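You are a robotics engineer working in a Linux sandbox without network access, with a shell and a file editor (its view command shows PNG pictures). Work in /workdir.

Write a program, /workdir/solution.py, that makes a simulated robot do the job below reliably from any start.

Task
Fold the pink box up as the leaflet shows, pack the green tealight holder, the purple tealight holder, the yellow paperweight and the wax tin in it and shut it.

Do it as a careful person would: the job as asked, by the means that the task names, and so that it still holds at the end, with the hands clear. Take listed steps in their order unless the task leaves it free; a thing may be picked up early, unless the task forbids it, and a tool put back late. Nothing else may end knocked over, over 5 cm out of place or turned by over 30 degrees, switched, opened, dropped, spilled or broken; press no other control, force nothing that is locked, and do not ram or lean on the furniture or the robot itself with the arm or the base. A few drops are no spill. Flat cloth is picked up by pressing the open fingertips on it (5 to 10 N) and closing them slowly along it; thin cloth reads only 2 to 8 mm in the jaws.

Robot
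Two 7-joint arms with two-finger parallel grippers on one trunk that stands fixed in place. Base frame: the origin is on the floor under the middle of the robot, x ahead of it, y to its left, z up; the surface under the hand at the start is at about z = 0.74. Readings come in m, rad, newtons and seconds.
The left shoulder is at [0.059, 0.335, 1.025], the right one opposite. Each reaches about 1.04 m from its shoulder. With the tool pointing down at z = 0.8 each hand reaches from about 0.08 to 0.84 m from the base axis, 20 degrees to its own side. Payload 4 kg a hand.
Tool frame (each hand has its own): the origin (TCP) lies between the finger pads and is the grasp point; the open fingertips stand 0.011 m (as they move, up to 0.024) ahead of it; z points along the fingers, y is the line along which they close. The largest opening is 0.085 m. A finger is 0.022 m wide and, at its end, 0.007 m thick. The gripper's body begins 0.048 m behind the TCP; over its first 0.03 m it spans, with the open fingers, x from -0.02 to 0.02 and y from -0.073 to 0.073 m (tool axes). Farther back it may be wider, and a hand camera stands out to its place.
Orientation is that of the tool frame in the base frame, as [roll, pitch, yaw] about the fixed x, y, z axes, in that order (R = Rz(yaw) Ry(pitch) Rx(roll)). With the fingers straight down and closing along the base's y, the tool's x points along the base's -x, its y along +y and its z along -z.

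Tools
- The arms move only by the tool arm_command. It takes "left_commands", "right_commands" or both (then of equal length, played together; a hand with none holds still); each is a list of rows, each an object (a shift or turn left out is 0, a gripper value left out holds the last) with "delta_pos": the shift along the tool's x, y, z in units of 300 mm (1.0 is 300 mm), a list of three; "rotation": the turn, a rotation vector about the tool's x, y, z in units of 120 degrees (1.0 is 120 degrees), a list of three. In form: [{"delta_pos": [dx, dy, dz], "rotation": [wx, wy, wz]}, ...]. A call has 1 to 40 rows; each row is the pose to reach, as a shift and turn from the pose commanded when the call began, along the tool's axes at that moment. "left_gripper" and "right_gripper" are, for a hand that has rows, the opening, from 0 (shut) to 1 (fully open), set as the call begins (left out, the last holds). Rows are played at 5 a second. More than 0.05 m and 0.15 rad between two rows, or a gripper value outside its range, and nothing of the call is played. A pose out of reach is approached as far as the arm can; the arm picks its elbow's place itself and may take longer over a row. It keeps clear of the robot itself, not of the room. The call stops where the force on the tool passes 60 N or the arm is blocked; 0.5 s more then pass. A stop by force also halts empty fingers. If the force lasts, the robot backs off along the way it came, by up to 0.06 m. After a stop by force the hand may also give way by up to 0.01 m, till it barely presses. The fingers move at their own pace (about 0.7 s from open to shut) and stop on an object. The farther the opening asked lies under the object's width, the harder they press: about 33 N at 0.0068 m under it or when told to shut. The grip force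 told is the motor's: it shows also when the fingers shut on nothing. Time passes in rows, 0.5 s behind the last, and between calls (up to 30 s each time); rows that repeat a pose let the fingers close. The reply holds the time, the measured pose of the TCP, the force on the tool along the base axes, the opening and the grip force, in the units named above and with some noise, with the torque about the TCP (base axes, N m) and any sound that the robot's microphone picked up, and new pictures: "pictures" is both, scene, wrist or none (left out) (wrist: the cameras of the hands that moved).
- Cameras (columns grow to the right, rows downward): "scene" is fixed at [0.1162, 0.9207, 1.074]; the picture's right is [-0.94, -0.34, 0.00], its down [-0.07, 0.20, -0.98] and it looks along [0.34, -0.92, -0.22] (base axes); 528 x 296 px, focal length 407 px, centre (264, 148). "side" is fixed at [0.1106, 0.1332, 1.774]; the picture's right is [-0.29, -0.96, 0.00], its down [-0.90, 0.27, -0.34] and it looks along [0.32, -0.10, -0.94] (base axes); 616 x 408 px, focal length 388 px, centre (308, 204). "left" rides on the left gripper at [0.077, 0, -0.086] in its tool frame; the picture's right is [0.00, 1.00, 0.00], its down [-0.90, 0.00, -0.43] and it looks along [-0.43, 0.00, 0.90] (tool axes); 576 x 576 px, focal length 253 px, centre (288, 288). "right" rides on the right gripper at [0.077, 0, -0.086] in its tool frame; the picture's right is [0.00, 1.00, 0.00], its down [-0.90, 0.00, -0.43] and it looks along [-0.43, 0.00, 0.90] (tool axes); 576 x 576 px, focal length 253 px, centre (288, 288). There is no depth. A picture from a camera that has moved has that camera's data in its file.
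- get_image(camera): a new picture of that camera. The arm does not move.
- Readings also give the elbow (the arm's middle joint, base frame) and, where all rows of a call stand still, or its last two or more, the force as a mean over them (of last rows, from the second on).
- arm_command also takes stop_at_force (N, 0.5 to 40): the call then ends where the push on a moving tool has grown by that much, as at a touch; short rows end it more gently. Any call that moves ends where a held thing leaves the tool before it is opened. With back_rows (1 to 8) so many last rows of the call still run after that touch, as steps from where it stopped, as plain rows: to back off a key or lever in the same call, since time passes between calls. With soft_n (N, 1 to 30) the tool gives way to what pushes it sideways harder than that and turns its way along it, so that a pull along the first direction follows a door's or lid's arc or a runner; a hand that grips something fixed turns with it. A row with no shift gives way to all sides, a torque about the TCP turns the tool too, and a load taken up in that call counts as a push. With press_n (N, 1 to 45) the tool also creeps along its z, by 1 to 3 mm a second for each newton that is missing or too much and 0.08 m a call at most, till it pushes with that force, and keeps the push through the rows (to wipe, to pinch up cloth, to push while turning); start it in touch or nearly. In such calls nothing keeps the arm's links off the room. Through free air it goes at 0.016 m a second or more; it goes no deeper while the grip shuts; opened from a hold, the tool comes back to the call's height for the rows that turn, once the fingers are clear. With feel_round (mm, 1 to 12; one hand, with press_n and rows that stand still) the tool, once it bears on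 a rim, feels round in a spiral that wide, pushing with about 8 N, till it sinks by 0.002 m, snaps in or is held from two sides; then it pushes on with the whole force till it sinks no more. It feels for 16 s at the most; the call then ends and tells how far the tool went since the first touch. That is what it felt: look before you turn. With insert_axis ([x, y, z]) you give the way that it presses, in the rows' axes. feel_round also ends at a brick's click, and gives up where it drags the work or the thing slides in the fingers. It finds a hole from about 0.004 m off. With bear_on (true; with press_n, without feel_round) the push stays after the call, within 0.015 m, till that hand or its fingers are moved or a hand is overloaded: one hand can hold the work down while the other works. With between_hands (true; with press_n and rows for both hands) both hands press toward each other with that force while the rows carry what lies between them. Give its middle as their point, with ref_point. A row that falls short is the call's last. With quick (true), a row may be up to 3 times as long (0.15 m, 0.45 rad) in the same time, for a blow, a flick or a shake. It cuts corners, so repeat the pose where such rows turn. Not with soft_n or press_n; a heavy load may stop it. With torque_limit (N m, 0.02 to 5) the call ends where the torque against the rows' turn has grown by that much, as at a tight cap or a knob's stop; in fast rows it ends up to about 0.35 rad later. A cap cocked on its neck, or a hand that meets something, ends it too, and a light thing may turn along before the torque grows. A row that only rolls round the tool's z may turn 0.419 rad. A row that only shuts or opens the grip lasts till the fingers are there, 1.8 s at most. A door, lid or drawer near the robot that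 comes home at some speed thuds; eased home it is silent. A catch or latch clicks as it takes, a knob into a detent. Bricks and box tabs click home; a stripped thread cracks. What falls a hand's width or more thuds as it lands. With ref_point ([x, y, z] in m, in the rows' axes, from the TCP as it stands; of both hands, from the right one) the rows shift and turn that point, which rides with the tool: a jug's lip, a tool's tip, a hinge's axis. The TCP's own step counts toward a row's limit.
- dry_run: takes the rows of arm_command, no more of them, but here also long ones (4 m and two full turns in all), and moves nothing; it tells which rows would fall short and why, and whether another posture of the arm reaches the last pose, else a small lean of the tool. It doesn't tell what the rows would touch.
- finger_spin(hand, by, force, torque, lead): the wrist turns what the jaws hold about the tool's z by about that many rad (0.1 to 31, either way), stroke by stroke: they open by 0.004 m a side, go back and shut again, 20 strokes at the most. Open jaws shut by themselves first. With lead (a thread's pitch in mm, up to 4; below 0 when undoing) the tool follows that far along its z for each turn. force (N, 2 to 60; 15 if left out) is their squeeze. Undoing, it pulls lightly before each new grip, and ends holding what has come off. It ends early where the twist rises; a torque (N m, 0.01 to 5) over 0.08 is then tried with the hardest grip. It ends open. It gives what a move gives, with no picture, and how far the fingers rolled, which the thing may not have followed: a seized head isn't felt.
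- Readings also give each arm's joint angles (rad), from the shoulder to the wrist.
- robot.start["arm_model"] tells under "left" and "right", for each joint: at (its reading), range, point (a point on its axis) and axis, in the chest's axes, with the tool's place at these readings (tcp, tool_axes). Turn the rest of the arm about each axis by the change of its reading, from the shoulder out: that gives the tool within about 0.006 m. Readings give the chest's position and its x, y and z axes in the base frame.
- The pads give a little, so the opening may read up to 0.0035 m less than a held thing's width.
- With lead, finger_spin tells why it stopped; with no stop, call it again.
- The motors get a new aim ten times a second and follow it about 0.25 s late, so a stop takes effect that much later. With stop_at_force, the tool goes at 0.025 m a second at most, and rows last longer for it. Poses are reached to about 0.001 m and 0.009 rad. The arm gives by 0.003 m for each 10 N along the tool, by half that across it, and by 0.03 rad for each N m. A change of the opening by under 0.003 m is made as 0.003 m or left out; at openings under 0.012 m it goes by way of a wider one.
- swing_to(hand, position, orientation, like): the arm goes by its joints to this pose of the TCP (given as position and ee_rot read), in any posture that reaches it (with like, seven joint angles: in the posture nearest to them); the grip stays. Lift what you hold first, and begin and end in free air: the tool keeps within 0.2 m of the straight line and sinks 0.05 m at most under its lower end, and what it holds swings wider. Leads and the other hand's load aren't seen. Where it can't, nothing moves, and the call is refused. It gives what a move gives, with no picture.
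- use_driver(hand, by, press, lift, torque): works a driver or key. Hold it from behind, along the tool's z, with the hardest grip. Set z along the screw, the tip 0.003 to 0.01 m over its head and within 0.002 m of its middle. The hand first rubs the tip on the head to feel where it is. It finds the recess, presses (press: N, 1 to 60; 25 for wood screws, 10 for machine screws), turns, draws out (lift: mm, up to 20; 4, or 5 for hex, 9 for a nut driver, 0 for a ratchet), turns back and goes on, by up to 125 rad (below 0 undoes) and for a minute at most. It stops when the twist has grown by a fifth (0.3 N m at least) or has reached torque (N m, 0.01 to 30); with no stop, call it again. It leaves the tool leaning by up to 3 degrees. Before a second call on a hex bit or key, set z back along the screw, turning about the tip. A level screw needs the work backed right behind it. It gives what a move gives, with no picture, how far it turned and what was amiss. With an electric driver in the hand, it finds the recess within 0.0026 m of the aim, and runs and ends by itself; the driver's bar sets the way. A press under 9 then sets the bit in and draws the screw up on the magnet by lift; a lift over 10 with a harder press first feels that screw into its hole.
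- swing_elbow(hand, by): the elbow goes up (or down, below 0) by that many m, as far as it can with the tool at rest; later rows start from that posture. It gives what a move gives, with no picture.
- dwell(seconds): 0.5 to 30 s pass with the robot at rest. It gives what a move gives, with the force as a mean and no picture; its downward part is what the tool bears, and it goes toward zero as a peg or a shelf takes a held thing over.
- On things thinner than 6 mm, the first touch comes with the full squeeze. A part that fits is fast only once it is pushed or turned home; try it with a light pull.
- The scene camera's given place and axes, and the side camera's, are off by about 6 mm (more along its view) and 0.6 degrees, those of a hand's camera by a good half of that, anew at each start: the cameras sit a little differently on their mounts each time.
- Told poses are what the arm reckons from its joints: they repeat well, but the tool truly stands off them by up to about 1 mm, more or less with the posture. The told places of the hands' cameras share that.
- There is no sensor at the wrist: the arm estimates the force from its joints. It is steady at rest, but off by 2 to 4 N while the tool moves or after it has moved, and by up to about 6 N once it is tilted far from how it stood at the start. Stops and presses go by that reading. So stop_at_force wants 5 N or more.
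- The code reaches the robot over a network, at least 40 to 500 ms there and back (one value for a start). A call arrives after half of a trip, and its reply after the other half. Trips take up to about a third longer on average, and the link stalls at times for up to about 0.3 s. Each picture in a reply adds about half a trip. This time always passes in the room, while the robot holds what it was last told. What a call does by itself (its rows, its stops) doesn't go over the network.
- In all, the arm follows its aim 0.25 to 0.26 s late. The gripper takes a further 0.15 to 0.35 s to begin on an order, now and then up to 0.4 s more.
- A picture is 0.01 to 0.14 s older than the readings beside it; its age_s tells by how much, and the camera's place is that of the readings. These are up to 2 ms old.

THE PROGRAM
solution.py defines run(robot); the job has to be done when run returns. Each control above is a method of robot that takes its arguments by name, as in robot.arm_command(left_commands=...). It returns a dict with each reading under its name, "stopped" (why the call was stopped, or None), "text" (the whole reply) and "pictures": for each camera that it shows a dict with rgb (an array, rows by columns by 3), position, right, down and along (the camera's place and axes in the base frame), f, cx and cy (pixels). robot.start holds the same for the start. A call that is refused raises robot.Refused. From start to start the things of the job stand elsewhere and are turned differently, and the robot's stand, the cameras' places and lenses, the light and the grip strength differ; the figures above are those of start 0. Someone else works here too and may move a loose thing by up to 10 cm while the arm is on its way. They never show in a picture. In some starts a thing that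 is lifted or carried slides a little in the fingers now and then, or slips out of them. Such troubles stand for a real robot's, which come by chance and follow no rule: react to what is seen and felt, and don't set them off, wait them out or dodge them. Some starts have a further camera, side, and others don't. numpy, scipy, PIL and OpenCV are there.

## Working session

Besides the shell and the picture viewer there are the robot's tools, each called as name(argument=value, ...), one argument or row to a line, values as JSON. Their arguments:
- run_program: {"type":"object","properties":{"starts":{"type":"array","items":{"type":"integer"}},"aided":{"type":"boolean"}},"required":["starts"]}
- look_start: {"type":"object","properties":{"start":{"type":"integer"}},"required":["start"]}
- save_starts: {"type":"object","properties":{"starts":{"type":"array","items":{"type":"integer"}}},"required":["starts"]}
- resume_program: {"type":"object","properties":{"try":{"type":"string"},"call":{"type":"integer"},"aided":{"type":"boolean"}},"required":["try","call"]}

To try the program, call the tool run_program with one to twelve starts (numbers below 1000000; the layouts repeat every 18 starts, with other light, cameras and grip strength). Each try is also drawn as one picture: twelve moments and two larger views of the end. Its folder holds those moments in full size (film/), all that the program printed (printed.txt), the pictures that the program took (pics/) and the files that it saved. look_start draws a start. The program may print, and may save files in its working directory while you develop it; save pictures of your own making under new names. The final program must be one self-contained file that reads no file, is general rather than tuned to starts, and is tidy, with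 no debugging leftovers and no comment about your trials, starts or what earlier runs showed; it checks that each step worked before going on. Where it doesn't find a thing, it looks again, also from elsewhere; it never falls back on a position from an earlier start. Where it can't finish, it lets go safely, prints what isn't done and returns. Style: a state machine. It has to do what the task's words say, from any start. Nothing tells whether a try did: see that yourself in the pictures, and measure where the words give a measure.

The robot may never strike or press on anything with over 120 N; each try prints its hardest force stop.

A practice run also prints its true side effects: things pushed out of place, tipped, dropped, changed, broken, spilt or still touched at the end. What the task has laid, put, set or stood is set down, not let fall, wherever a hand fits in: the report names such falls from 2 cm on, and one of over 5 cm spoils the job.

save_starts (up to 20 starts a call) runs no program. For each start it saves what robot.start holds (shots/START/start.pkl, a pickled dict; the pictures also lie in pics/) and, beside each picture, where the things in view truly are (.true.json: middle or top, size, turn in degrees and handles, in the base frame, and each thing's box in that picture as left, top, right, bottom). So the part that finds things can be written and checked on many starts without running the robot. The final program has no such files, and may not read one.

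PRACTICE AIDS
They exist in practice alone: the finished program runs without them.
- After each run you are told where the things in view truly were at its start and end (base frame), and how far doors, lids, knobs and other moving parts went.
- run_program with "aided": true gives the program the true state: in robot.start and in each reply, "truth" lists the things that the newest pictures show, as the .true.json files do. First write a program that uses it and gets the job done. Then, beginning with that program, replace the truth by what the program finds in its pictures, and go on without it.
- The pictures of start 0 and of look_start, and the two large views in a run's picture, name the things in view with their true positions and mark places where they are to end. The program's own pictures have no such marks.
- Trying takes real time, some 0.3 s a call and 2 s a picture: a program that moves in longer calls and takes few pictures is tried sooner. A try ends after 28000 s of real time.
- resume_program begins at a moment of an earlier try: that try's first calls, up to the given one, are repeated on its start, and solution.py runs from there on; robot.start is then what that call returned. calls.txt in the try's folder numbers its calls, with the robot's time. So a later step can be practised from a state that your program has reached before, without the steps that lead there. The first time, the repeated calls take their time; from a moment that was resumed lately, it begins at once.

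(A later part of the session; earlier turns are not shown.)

View /workdir/dev/side0.png

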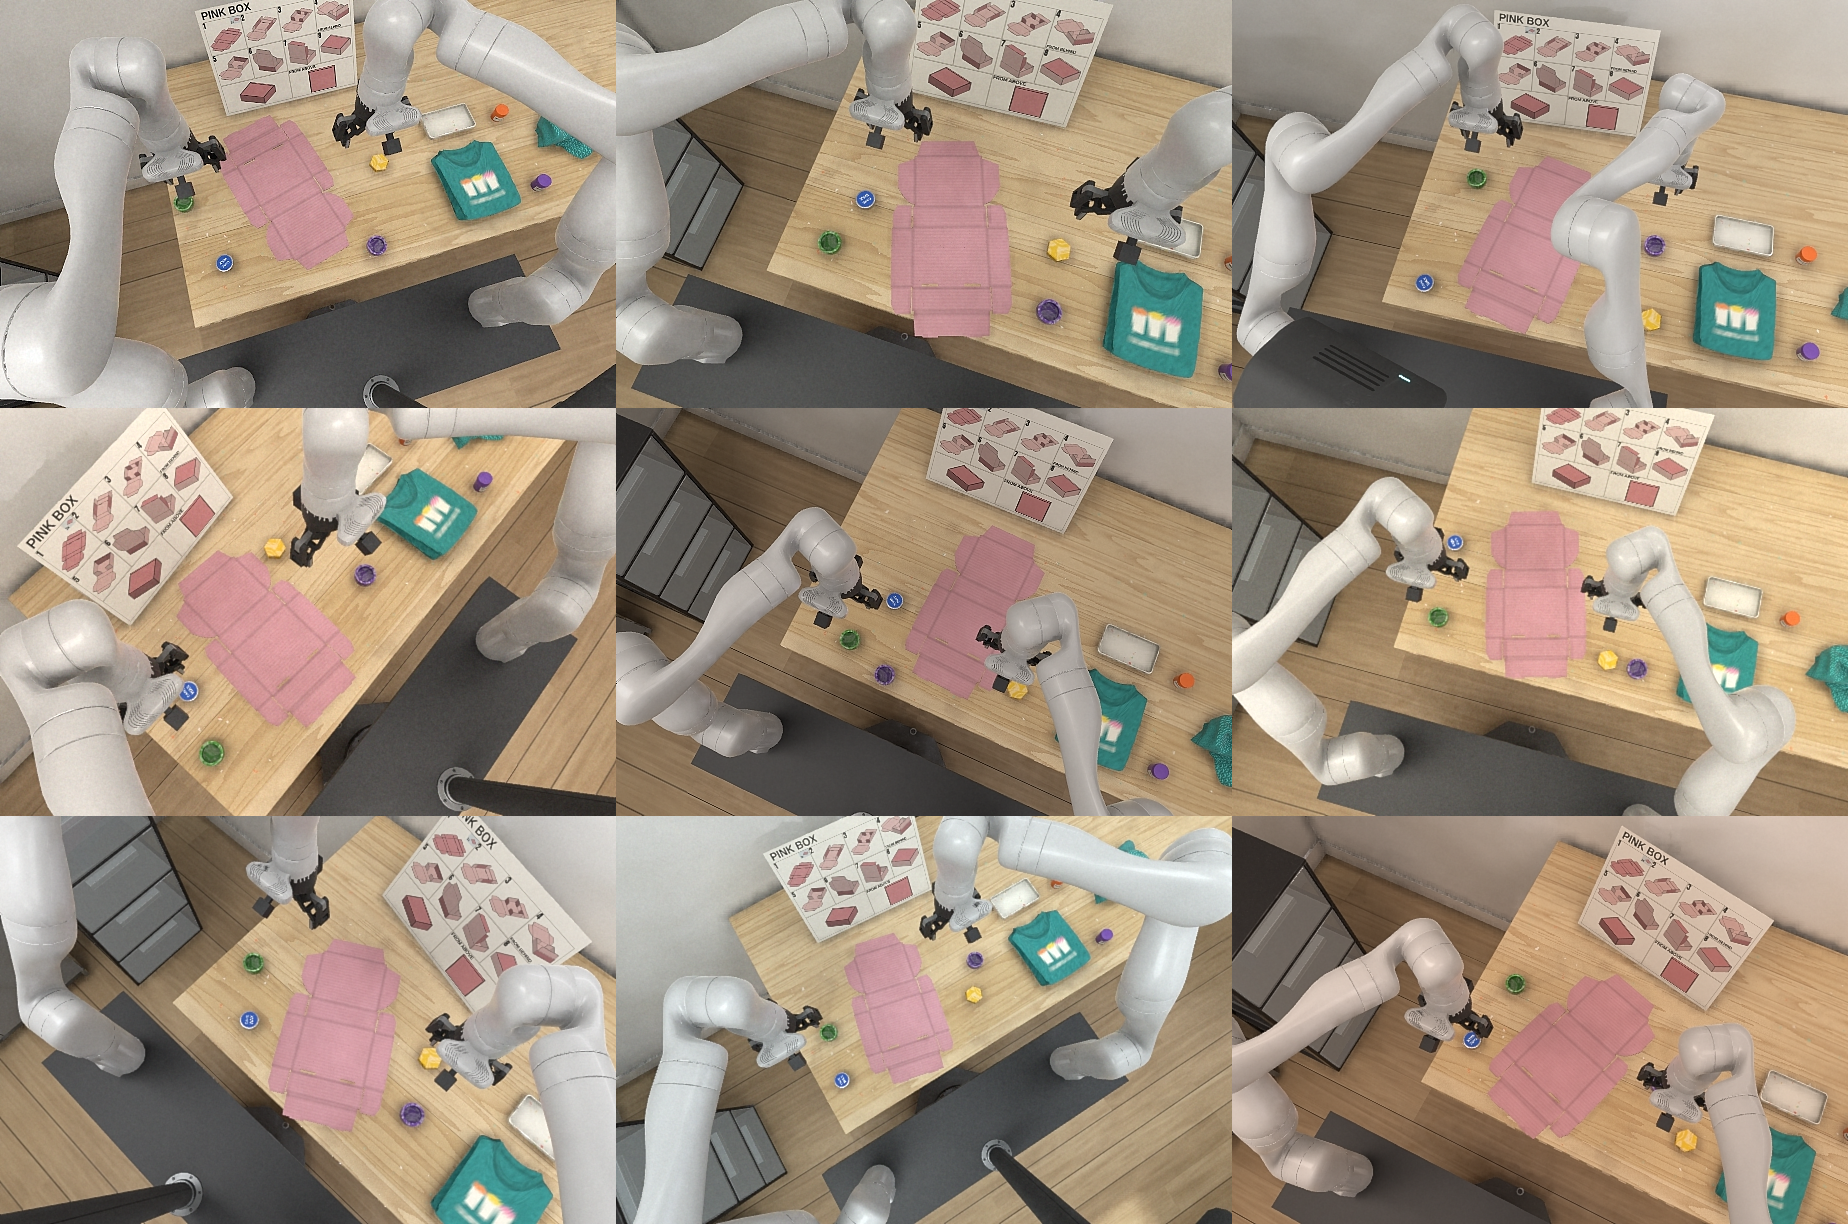

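View /workdir/dev/side1.png

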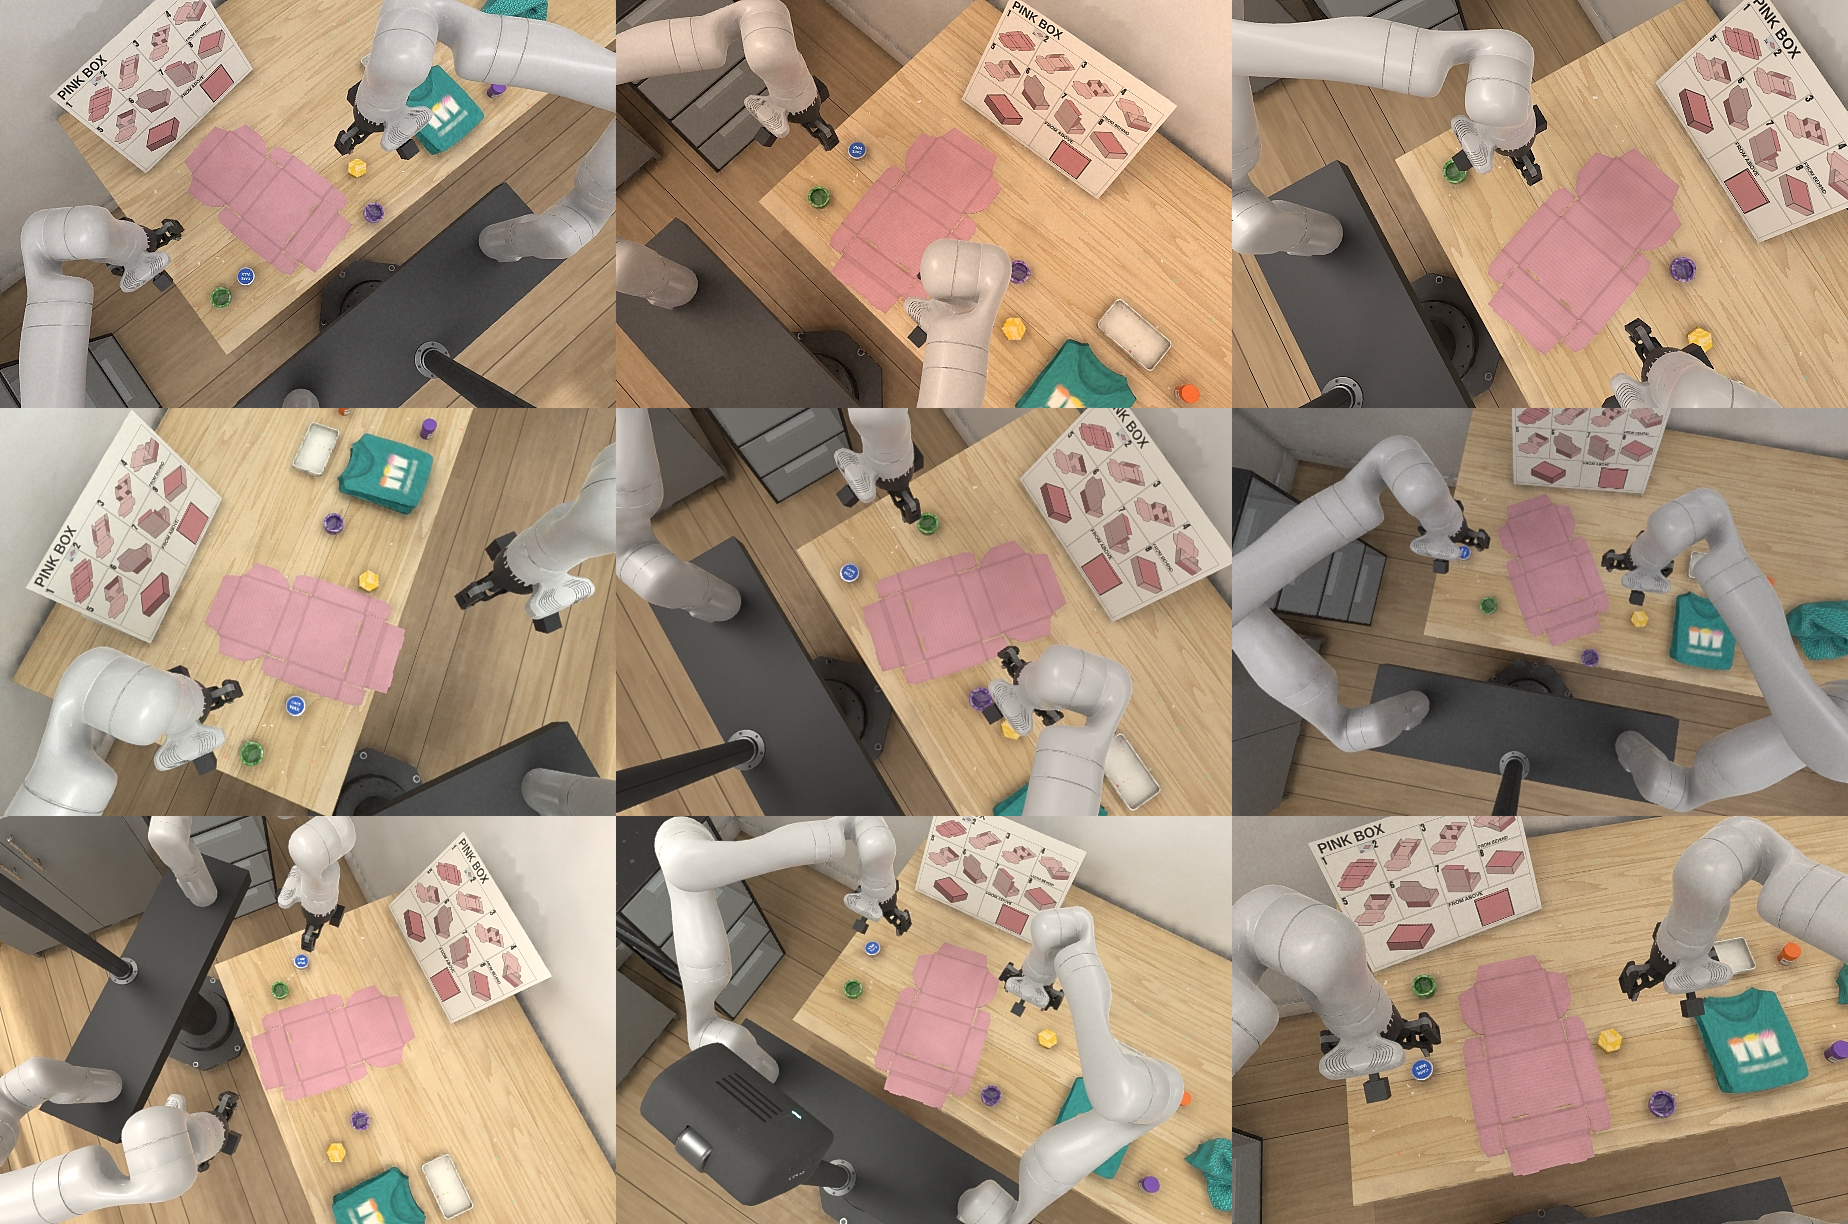

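```bash
cd /workdir; python3 - <<'E'
import json,glob,pickle,numpy as np
from collections import defaultdict
acc=defaultdict(lambda: defaultdict(list))
for s in range(18):
    T={}
    for f in glob.glob(f'/workdir/shots/{s}/pics/*.true.json'):
        for t in json.load(open(f))['things']: T[t['name']]=t
    b=T['pink box']; c=np.array(b['centre']); 
    # refine yaw using pivots
    y=np.radians(b['yaw'])
    if 'pink box lid flap' in T:
        d=np.array(T['pink box lid flap']['centre'])-c
        y=np.arctan2(d[1],d[0])-np.pi/2
    R=np.array([[np.cos(y),-np.sin(y),0],[np.sin(y),np.cos(y),0],[0,0,1]])
    for n,t in T.items():
        if n.startswith('pink box '):
            for k in ('centre','pivot','top'):
                if k in t: acc[n][k].append(R.T@(np.array(t[k])-c)*1000)
            if 'axis' in t: acc[n]['axis'].append(R.T@np.array(t['axis']))
            if 'handles' in t: acc[n]['handle'].append(R.T@(np.array(t['handles'][0])-c)*1000)
            if 'shut_open' in t: acc[n]['so'].append(t['shut_open'])
np.set_printoptions(precision=1,suppress=True)
for n in sorted(acc):
    print(n,len(acc[n]['centre']),{k:np.mean(v,0) for k,v in acc[n].items() if len(v)})
E
cat shots/1/pics/000_left.true.json | head -c 600
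```

```text
pink box back wall 18 {'centre': array([-0.1, 96.2,  0. ]), 'pivot': array([ 0. , 71.6,  0. ]), 'axis': array([ 1., -0.,  0.]), 'so': array([90.,  0.])}
pink box front wall 12 {'centre': array([ -0.2, -96.5,   0. ]), 'pivot': array([ -0.2, -71.7,   0. ]), 'axis': array([-1.,  0.,  0.]), 'so': array([90.,  0.])}
pink box inner wall 7 {'centre': array([  -0.2, -151.6,    0. ]), 'pivot': array([  -0.3, -127.5,    0. ]), 'axis': array([-1., -0.,  0.]), 'handle': array([  -0.3, -167.7,    0. ]), 'so': array([90.,  0.])}
pink box inside 0 {'top': array([0.2, 1.6, 2. ])}
pink box left back ear 16 {'centre': array([-111.1,   95.9,    0. ]), 'pivot': array([-111.7,   68.2,    0. ]), 'axis': array([1., 0., 0.]), 'handle': array([-101.1,  116.9,    0. ]), 'so': array([90.,  0.])}
pink box left front ear 10 {'centre': array([-111.3,  -97.3,    0. ]), 'pivot': array([-112.1,  -68.2,    0. ]), 'axis': array([-1.,  0.,  0.]), 'handle': array([-101.3, -120.1,    0. ]), 'so': array([90.,  0.])}
pink box left lid wing 13 {'centre': array([-100.4,  190.4,    0. ]), 'pivot': array([-82.1, 187.3,   0. ]), 'axis': array([-0.,  1.,  0.]), 'handle': array([-114.8,  201.9,    0. ]), 'so': array([90.,  0.])}
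pink box left side 18 {'centre': array([-111.1,    0.1,    0. ]), 'pivot': array([-86.6,   0. ,   0. ]), 'axis': array([0., 1., 0.]), 'so': array([90.,  0.])}
pink box lid 11 {'centre': array([  0.1, 187.3,   0. ]), 'pivot': array([  0.1, 120.8,   0. ]), 'axis': array([ 1., -0.,  0.]), 'so': array([90.,  0.])}
pink box lid flap 8 {'centre': array([  0. , 273.7,   0. ]), 'pivot': array([ -0. , 253.6,   0. ]), 'axis': array([1., 0., 0.]), 'handle': array([  0.1, 286.7,   0. ]), 'so': array([90.,  0.])}
pink box right back ear 14 {'centre': array([111.3,  95.3,   0. ]), 'pivot': array([111.9,  68. ,   0. ]), 'axis': array([ 1., -0.,  0.]), 'handle': array([107. , 116.4,   0. ]), 'so': array([90.,  0.])}
pink box right front ear 16 {'centre': array([110.9, -97.6,   0. ]), 'pivot': array([111.6, -68.4,   0. ]), 'axis': array([-1.,  0.,  0.]), 'handle': array([ 106.6, -120.3,    0. ]), 'so': array([90.,  0.])}
pink box right lid wing 11 {'centre': array([100.9, 189.9,   0. ]), 'pivot': array([ 82.4, 187. ,   0. ]), 'axis': array([-0., -1.,  0.]), 'handle': array([115.5, 201.3,   0. ]), 'so': array([90.,  0.])}
pink box right side 16 {'centre': array([111.2,  -0.2,   0. ]), 'pivot': array([86.6, -0.2,  0. ]), 'axis': array([-0., -1.,  0.]), 'so': array([90.,  0.])}
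pink box wall top 7 {'centre': array([  -0.1, -124.2,    0. ]), 'pivot': array([  -0.3, -120.6,    0. ]), 'axis': array([-1., -0.,  0.]), 'so': array([90.,  0.])}
{"time_s": 0.0, "things": [{"name": "pink box", "centre": [0.383, -0.089, 0.741], "size": [0.173, 0.143, 0.003], "yaw": -72.0, "tilt": 0, "foot_top_z": [0.74, 0.743], "box": [0, 0, 223, 180]}, {"name": "green tealight holder", "centre": [0.327, 0.182, 0.751], "size": [0.052, 0.052, 0.022], "yaw": -39.0, "tilt": 0, "foot_top_z": [0.74, 0.762], "box": [368, 0, 432, 35]}, {"name": "pink box inside", "top": [0.385, -0.089, 0.743], "size": [0.146, 0.106], "yaw": -72.0}, {"name": "purple tealight holder", "centre": [0.329, -0.328, 0.751], "size": [0.052, 0.052, 0.022], "yaw": -175.0, "tilt": 0, "foo
```

look_start(
  start=17,
)

```text
t: 0.0
left_position: [0.427, 0.1702, 1.0779]
left_ee_rot: [-3.141, 0.0, 3.142]
left_force: [0.0, 0.0, 0.0]
left_ft_torque: [0.0, 0.0, 0.0]
left_opening: 0.0851
left_finger_force: 0.0
left_joint angles: [-0.243, 0.332, -0.908, 1.489, 0.262, 1.449, 2.471]
left_elbow: [0.187, 0.3689, 1.4242]
right_position: [0.4795, -0.2548, 1.0133]
right_ee_rot: [3.142, 0.0, -3.142]
right_force: [0.0, 0.0, 0.0]
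right_ft_torque: [0.0, 0.0, 0.0]
right_opening: 0.0851
right_finger_force: 0.1
right_joint angles: [-0.454, 0.468, -0.948, 1.567, 0.389, 1.307, 2.595]
right_elbow: [0.223, -0.4179, 1.4031]
chest position: [0.0001, 0.0001, 1.0247]
chest axes: [[1.0, 0.0, 0.0], [0.0, 1.0, 0.0], [0.0, 0.0, 1.0]]
pictures: runs/002_start17/pics/000_scene.png, runs/002_start17/pics/000_right.png, runs/002_start17/pics/000_left.png, runs/002_start17/pics/000_side.png
```

View /workdir/shots/17/pics/000_left.png

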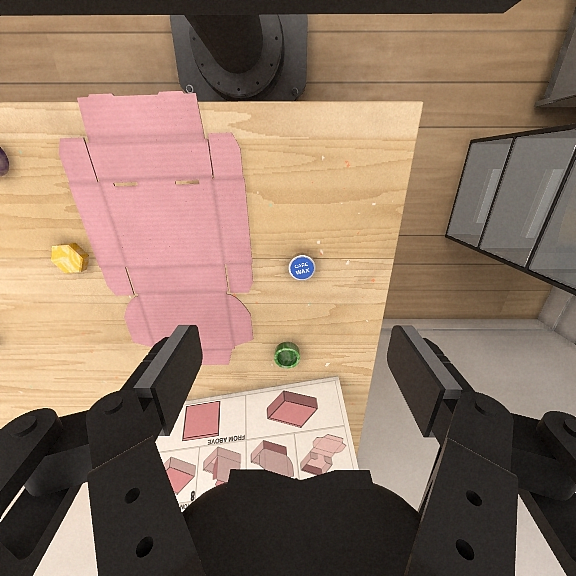

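```bash
cd /workdir; python3 -c "
from PIL import Image
W=Image.new('RGB',(528*3,296*3))
for i in range(9):
    W.paste(Image.open(f'shots/{2*i+1}/pics/000_scene.png'),((i%3)*528,(i//3)*296))
W.save(f'dev/a.png')
"
```

```text
(no output)
```

View /workdir/dev/a.png

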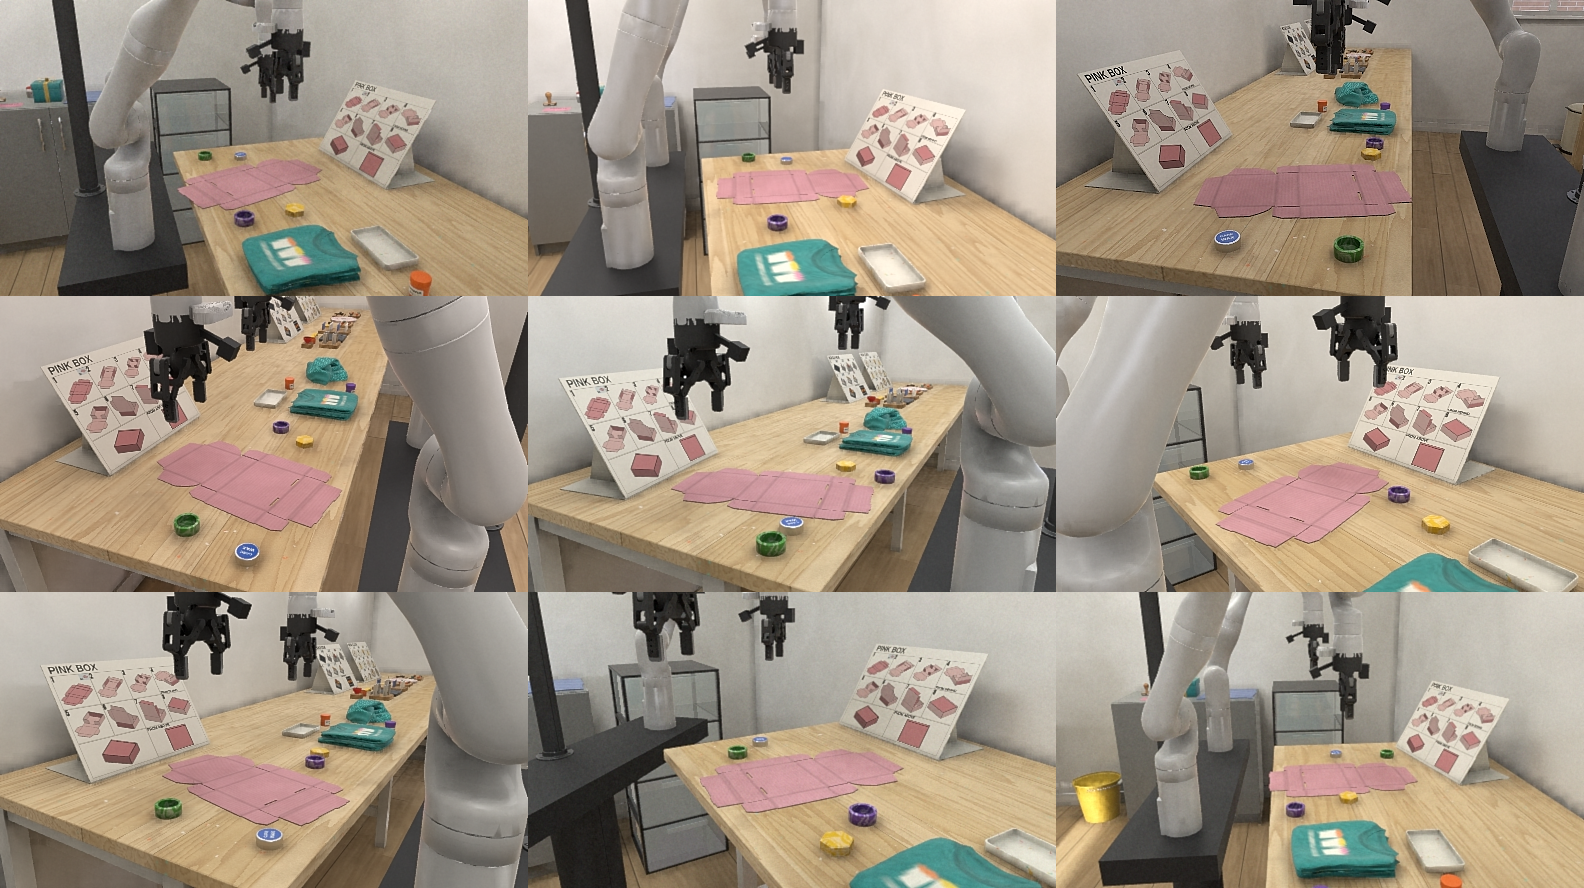

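```bash
cd /workdir; cat > dev/lib0.py <<'E'
import numpy as np, json, pickle, os, time
from scipy.spatial.transform import Rotation as Rot
np.set_printoptions(precision=4, suppress=True, linewidth=200)
HANDS=('left','right')
def rot(axis,deg): 
    a=np.array(axis,float); return Rot.from_rotvec(a/np.linalg.norm(a)*np.radians(deg)).as_matrix()
def pose(p,R):
    T=np.eye(4); T[:3,:3]=R; T[:3,3]=p; return T
def frame(z,x):
    z=np.array(z,float); z/=np.linalg.norm(z); x=np.array(x,float); x=x-z*(x@z); x/=np.linalg.norm(x)
    return np.column_stack([x,np.cross(z,x),z])
def tip_ahead(opening):
    y=0.037-(0.0853-opening)/2
    return 0.011+np.sqrt(0.0575**2-y*y)-0.044
def interp(A,B,t):
    w=Rot.from_matrix(A[:3,:3].T@B[:3,:3]).as_rotvec()
    return pose(A[:3,3]*(1-t)+B[:3,3]*t, A[:3,:3]@Rot.from_rotvec(w*t).as_matrix())
class Rig:
    def __init__(s,robot):
        s.r=robot; s.last=robot.start; s.cmd={h:s.meas(h) for h in HANDS}; s.n=0
    def meas(s,h):
        return pose(s.last[h+'_position'],Rot.from_euler('xyz',s.last[h+'_ee_rot']).as_matrix())
    def note(s,rep):
        old=s.last; s.last=dict(old); s.last.update(rep); s.n+=1; return rep
    def go(s,left=None,right=None,step=0.04,turn=0.12,gl=None,gr=None,hold=0,**kw):
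        paths={h:p for h,p in (('left',left),('right',right)) if p is not None}
        paths={h:([p] if isinstance(p,np.ndarray) else list(p)) for h,p in paths.items()}
        m=max(len(p) for p in paths.values())
        for h in paths: paths[h]=[s.cmd[h]]+paths[h]+[paths[h][-1]]*(m-len(paths[h]))
        rows={h:[] for h in paths}
        for i in range(m):
            n=1
            for h,p in paths.items():
                d=np.linalg.norm(p[i+1][:3,3]-p[i][:3,3]); a=Rot.from_matrix(p[i][:3,:3].T@p[i+1][:3,:3]).magnitude()
                n=max(n,int(np.ceil(d/step-1e-6)),int(np.ceil(a/turn-1e-6)))
            for h,p in paths.items(): rows[h]+=[interp(p[i],p[i+1],(k+1)/n) for k in range(n)]
        for h in rows: rows[h]+=[rows[h][-1]]*hold
        N=len(next(iter(rows.values()))); pics=kw.pop('pictures',None)
        for a in range(0,N,40):
            args=dict(kw)
            for h in rows:
                C=s.cmd[h]; out=[]
                for T in rows[h][a:a+40]:
                    D=np.linalg.inv(C)@T
                    out.append({'delta_pos':(D[:3,3]/0.3).tolist(),'rotation':(Rot.from_matrix(D[:3,:3]).as_rotvec()/np.radians(120)).tolist()})
                args[h+'_commands']=out
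                g=gl if h=='left' else gr
                if g is not None and a==0: args[h+'_gripper']=float(g)
            if pics and a+40>=N: args['pictures']=pics
            rep=s.note(s.r.arm_command(**args))
            for h in rows:
                s.cmd[h]=rows[h][min(a+40,N)-1]
                if rep['stopped'] or 'press_n' in kw or 'soft_n' in kw or np.linalg.norm(s.cmd[h][:3,3]-s.meas(h)[:3,3])>0.015: s.cmd[h]=s.meas(h)
            if rep['stopped']:
                print('  STOPPED',rep['stopped']); break
        return rep
    def pic(s,cam):
        rep=s.r.get_image(camera=cam); s.n+=1
        if 'truth' in rep: s.last['truth']=rep['truth']
        return rep
    def show(s,tag=''):
        print(tag,'#%d t=%.1f'%(s.n,s.last['t']),*['%s p%s e%s F%s o%.4f'%(h[0],np.array(s.last[h+'_position']),np.round((s.meas(h)[:3,3]-s.cmd[h][:3,3])*1000,1),np.round(s.last[h+'_force'],1),s.last[h+'_opening']) for h in HANDS])
def things(rep):
    t=rep['truth']; t=t['things'] if isinstance(t,dict) else t
    return {x['name']:x for x in t}
def angles(rep):
    return {n[9:]:t['now'] for n,t in things(rep).items() if 'now' in t}
def box_from_truth(rep):
    T=things(rep); b=T['pink box']; c=np.array(b['centre']); y=np.radians(b['yaw'])
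    return pose([c[0],c[1],0.74],rot([0,0,1],np.degrees(y)))
E
cat > dev/e1.py <<'E'
def run(robot):
    print(os.getcwd(), os.listdir('.'), os.path.exists('/workdir/dev/lib0.py'))
    print(type(robot.start['truth']))
    g=Rig(robot); B=box_from_truth(robot.start); print(B)
    # leaflet close up
    def cam_pose(c,look,down):
        z=np.array(look,float); z/=np.linalg.norm(z)
        d=np.array(down,float); d-=z*(d@z); d/=np.linalg.norm(d)
        Cw=np.column_stack([np.cross(d,z),d,z])
        Ct=np.column_stack([[0,1,0],[-0.9018,0,-0.4322],[-0.4322,0,0.9018]])
        R=Cw@Ct.T
        return pose(np.array(c)-R@np.array([0.077,0,-0.086]),R)
    rep=g.go(left=cam_pose([0.43,0.25,1.15],[0,0,-1],[1,0,0]),right=cam_pose([0.43,-0.035,0.98],[0,0,-1],[1,0,0]),pictures='wrist'); g.show(); print(rep['text'])
    rep=g.go(right=cam_pose([0.66,-0.035,0.98],[0,0,-1],[1,0,0]),pictures='wrist'); g.show()
    rep=g.go(right=cam_pose([0.36,-0.035,0.90],[0,0,-1],[1,0,0]),pictures='wrist'); g.show()
    rep=g.go(right=cam_pose([0.45,-0.3,1.1],[0,0,-1],[1,0,0])); g.show()
    rep=g.go(left=cam_pose([0.72,0.13,1.0],[1,0,-0.15],[0,0,1]),pictures='wrist'); g.show()
    rep=g.go(left=cam_pose([0.72,0.0,1.0],[1,0,-0.15],[0,0,1]),pictures='wrist'); g.show()
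    print(rep.keys())
E
cat dev/lib0.py dev/e1.py > solution.py
```

```text
(no output)
```

run_program(
  starts=[17],
  aided=true,
)

```text
start 17: the program ran to its end; ended at 18 s after 6 calls; force stops 0; side effects: none; picture: runs/003_start17/film.png
truly, at the start (base frame, m): pink box middle [0.443, -0.035, 0.741], turned -88.0 degrees; green tealight holder middle [0.702, 0.163, 0.751], turned -57.0 degrees; pink box inside top [0.444, -0.035, 0.743], turned -88.0 degrees; purple tealight holder middle [0.342, -0.276, 0.751], turned 19.0 degrees; yellow paperweight middle [0.496, -0.208, 0.749], turned -26.0 degrees; wax tin middle [0.51, 0.189, 0.749], turned 103.0 degrees; pink box right side middle [0.446, -0.146, 0.741], turned to 0.0 degrees (shut 90.0, open 0.0); pink box right back ear middle [0.541, -0.143, 0.741], turned to 0.0 degrees (shut 90.0, open 0.0); pink box right front ear middle [0.348, -0.148, 0.741], turned to -0.0 degrees (shut 90.0, open 0.0); pink box right lid wing middle [0.636, -0.13, 0.741], turned to 0.0 degrees (shut 90.0, open 0.0); folded teal t-shirt middle [0.446, -0.495, 0.771], turned -89.0 degrees; pink box left side middle [0.439, 0.076, 0.741], turned to 0.0 degrees (shut 90.0, open 0.0); folded teal t-shirt middle [0.449, -0.491, 0.75], turned -91.0 degrees; pink box back wall middle [0.539, -0.032, 0.741], turned to -0.0 degrees (shut 90.0, open 0.0); pink box left front ear middle [0.342, 0.074, 0.741], turned to -0.0 degrees (shut 90.0, open 0.0); pink box left back ear middle [0.535, 0.079, 0.741], turned to 0.0 degrees (shut 90.0, open 0.0)
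truly, at the end (base frame, m): pink box middle [0.443, -0.035, 0.741], turned -88.0 degrees; green tealight holder middle [0.702, 0.163, 0.751], turned -57.0 degrees; pink box inside top [0.444, -0.035, 0.743], turned -88.0 degrees; purple tealight holder middle [0.342, -0.276, 0.751], turned 19.0 degrees; yellow paperweight middle [0.496, -0.208, 0.749], turned -26.0 degrees; wax tin middle [0.51, 0.189, 0.749], turned 103.0 degrees; box leaflet middle [0.905, 0.091, 0.873], turned -77.0 degrees; pink box right side middle [0.446, -0.146, 0.741], turned to 0.0 degrees (shut 90.0, open 0.0); folded teal t-shirt middle [0.446, -0.495, 0.771], turned -89.0 degrees; pink box right back ear middle [0.541, -0.143, 0.741], turned to 0.0 degrees (shut 90.0, open 0.0); pink box lid flap middle [0.716, -0.027, 0.741], turned to 0.0 degrees (shut 90.0, open 0.0); folded teal t-shirt middle [0.449, -0.491, 0.75], turned -91.0 degrees; pink box right front ear middle [0.348, -0.148, 0.741], turned to -0.0 degrees (shut 90.0, open 0.0); pink box right lid wing middle [0.636, -0.13, 0.741], turned to 0.0 degrees (shut 90.0, open 0.0); pink box lid middle [0.63, -0.03, 0.741], turned to -0.0 degrees (shut 90.0, open 0.0); pink box left lid wing middle [0.63, 0.071, 0.741], turned to 0.0 degrees (shut 90.0, open 0.0)
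truly, parts that move: pink box right side turns from 90 (shut) to 0 (open) degrees: 0 at the start, 0 to 0 on the way, 0 at the end; pink box right back ear turns from 90 (shut) to 0 (open) degrees: 0 at the start, 0 to 0 on the way, 0 at the end; pink box right front ear turns from 90 (shut) to 0 (open) degrees: -0 at the start, -0 to -0 on the way, -0 at the end; pink box right lid wing turns from 90 (shut) to 0 (open) degrees: 0 at the start, 0 to 0 on the way, 0 at the end; pink box left side turns from 90 (shut) to 0 (open) degrees: 0 at the start, 0 to 0 on the way, 0 at the end; pink box back wall turns from 90 (shut) to 0 (open) degrees: -0 at the start, -0 to -0 on the way, -0 at the end; pink box left front ear turns from 90 (shut) to 0 (open) degrees: -0 at the start, -0 to -0 on the way, -0 at the end; pink box left back ear turns from 90 (shut) to 0 (open) degrees: 0 at the start, 0 to 0 on the way, 0 at the end
/workdir/runs/003_start17 ['.link', 'solution.py', 'printed.txt', 'pics'] True
<class 'list'>
[[ 0.0349  0.9994  0.      0.443 ]
 [-0.9994  0.0349  0.     -0.035 ]
 [ 0.      0.      1.      0.74  ]
 [ 0.      0.      0.      1.    ]]
 #1 t=2.1 l p[0.462  0.2502 1.0395] e[-0.3  0.2  0.3] F[-0.5 -0.7  0.7] o0.0851 r p[ 0.4622 -0.0346  0.8693] e[-0.1  0.4  0.1] F[ 0.  -0.7 -1.2] o0.0851
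t: 2.1
left_position: [0.462, 0.2502, 1.0395]
left_ee_rot: [-3.138, -0.449, 3.14]
left_force: [-0.5, -0.7, 0.7]
left_ft_torque: [0.25, -0.12, -0.01]
left_opening: 0.0851
left_finger_force: 0.1
left_joint angles: [-0.239, 0.712, -0.808, 1.145, 0.279, 1.868, 2.639]
left_elbow: [0.3219, 0.4011, 1.346]
right_position: [0.4622, -0.0346, 0.8693]
right_ee_rot: [-3.134, -0.45, 3.136]
right_force: [0.0, -0.7, -1.2]
right_ft_torque: [-0.04, -0.03, -0.17]
right_opening: 0.0851
right_finger_force: 0.0
right_joint angles: [0.176, 1.044, -0.799, 1.098, 0.36, 1.55, 2.286]
right_elbow: [0.4169, -0.2739, 1.241]
left joints allow a turn about the tool's z of: [0.698, -6.283]
right joints allow a turn about the tool's z of: [6.109, -1.047]
chest position: [0.0, 0.0001, 1.0247]
chest axes: [[1.0, 0.0, 0.0001], [0.0, 1.0, 0.0], [-0.0001, 0.0, 1.0]]
 #2 t=5.6 l p[0.4621 0.2505 1.0391] e[-0.2  0.5 -0.1] F[ 0.2 -0.7  0.9] o0.0851 r p[ 0.587  -0.0354  0.8688] e[0. 0. 0.] F[-0.4 -0.9 -0.8] o0.0851
 #3 t=8.4 l p[0.462  0.2505 1.039 ] e[-0.3  0.5 -0.2] F[ 0.  -0.8  0.7] o0.0851 r p[ 0.3921 -0.0352  0.7897] e[-0.2 -0.2  0.5] F[ 0.8 -0.7 -1.4] o0.0851
 #4 t=12.1 l p[0.4621 0.2505 1.0391] e[-0.2  0.5 -0.1] F[-0.1 -0.6  1.1] o0.0851 r p[ 0.482  -0.299   0.9893] e[-0.3  1.   0.1] F[-0.9 -0.9 -0.8] o0.0851
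 #5 t=15.5 l p[0.8338 0.1292 1.0147] e[-0.6 -0.8 -0.8] F[-2.1 -1.3  1.9] o0.0851 r p[ 0.482  -0.2991  0.9894] e[-0.3  0.9  0.2] F[-0.7 -1.2 -1.7] o0.0851
 #6 t=17.3 l p[ 0.8337 -0.0001  1.0148] e[-0.7 -0.1 -0.7] F[-3.  -1.8  3.7] o0.0851 r p[ 0.4821 -0.2987  0.9895] e[-0.2  1.3  0.3] F[-0.7 -1.  -1.5] o0.0851
dict_keys(['stopped', 'text', 't', 'left_position', 'left_ee_rot', 'left_force', 'left_ft_torque', 'left_opening', 'left_finger_force', 'left_joint angles', 'left_elbow', 'right_position', 'right_ee_rot', 'right_force', 'right_ft_torque', 'right_opening', 'right_finger_force', 'right_joint angles', 'right_elbow', "left joints allow a turn about the tool's z of", 'chest position', 'chest axes', 'truth', 'pictures'])
```

```bash
cd /workdir; ls runs/003_start17 runs/003_start17/*/; cat runs/003_start17/calls.txt; cat > dev/m.py <<'E'
import sys
from PIL import Image
# usage: m.py out cols scale files[:x0,y0,x1,y1]
out,cols,sc=sys.argv[1],int(sys.argv[2]),float(sys.argv[3])
ims=[]
for f in sys.argv[4:]:
    c=None
    if ':' in f: f,c=f.split(':'); c=tuple(map(int,c.split(',')))
    im=Image.open(f).convert('RGB')
    if c: im=im.crop(c)
    ims.append(im.resize((int(im.width*sc),int(im.height*sc)),Image.LANCZOS))
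w=max(i.width for i in ims); h=max(i.height for i in ims)
W=Image.new('RGB',(w*cols,h*((len(ims)+cols-1)//cols)))
for k,i in enumerate(ims): W.paste(i,((k%cols)*w,(k//cols)*h))
W.save(out)
E
P=runs/003_start17/pics; python3 dev/m.py dev/a.png 3 1 $P/00[1-6]*.png
```

```text
runs/003_start17:
calls.txt
film
film.png
pics
printed.txt
solution.py

runs/003_start17/film/:
00_0s.png
01_0s.png
02_6s.png
03_6s.png
04_6s.png
05_12s.png
06_12s.png
07_17s.png
08_17s.png
09_17s.png
10_18s.png
11_18s.png

runs/003_start17/pics/:
000_left.json
000_left.png
000_right.json
000_right.png
000_scene.json
000_scene.png
000_side.json
000_side.png
001_left.json
001_left.png
001_right.json
001_right.png
002_right.json
002_right.png
004_right.json
004_right.png
007_left.json
007_left.png
008_left.json
008_left.png
1 2.1 s arm_command
2 5.6 s arm_command
3 8.4 s arm_command
4 12.1 s arm_command
5 15.5 s arm_command
6 17.3 s arm_command
```

View /workdir/dev/a.png

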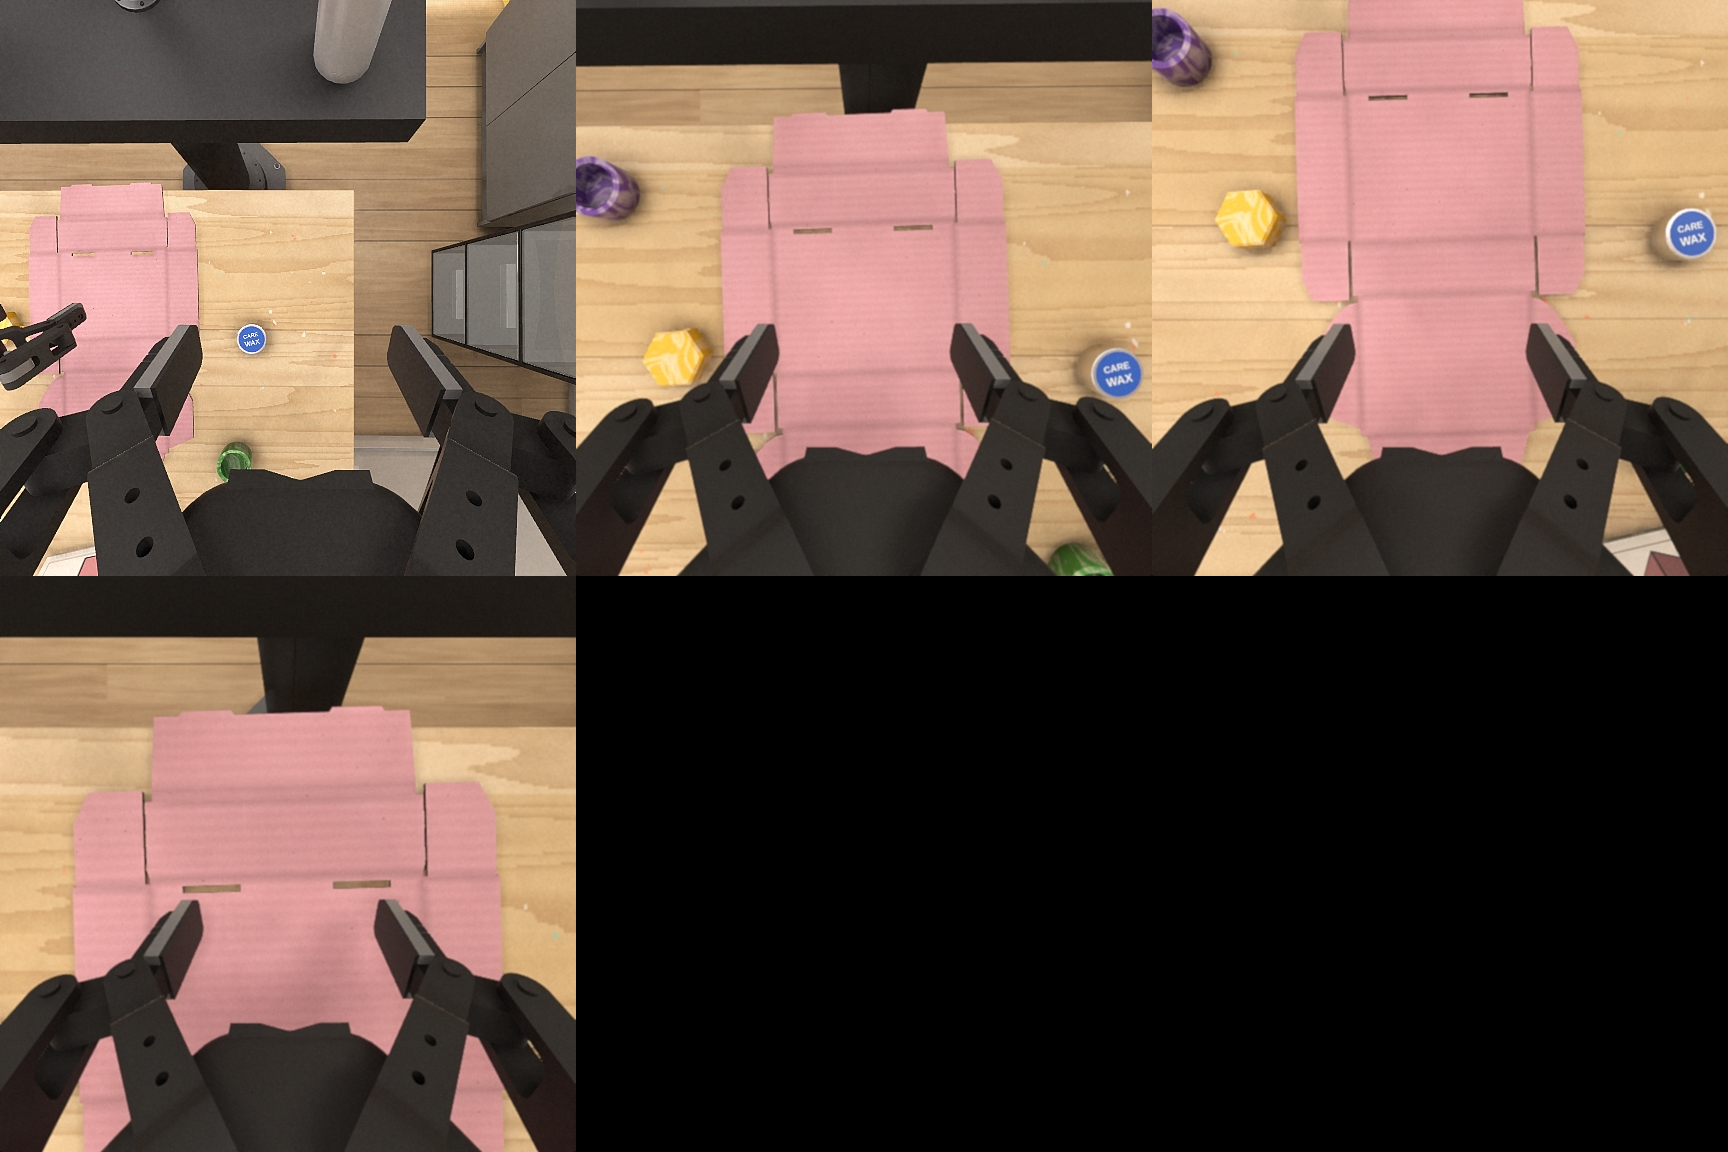

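```bash
cd /workdir; P=runs/003_start17/pics; cat $P/001_*.json; python3 -c "
from PIL import Image
a=Image.open('$P/007_left.png').rotate(180); b=Image.open('$P/008_left.png').rotate(180)
W=Image.new('RGB',(1152,576)); W.paste(a,(0,0)); W.paste(b,(576,0)); W.resize((1728,864),Image.LANCZOS).save('dev/a.png')"
```

```text
{"position": [0.4297, 0.2507, 1.1502], "right": [0.0011, 1.0, -0.0013], "down": [1.0, -0.0011, -0.0025], "along": [-0.0025, -0.0013, -1.0], "f": 253.3, "cx": 288.0, "cy": 288.0, "age_s": 0.05}{"position": [0.4295, -0.0332, 0.9802], "right": [0.0019, 1.0, -0.0044], "down": [1.0, -0.0019, -0.003], "along": [-0.0031, -0.0044, -1.0], "f": 253.3, "cx": 288.0, "cy": 288.0, "age_s": 0.036}
```

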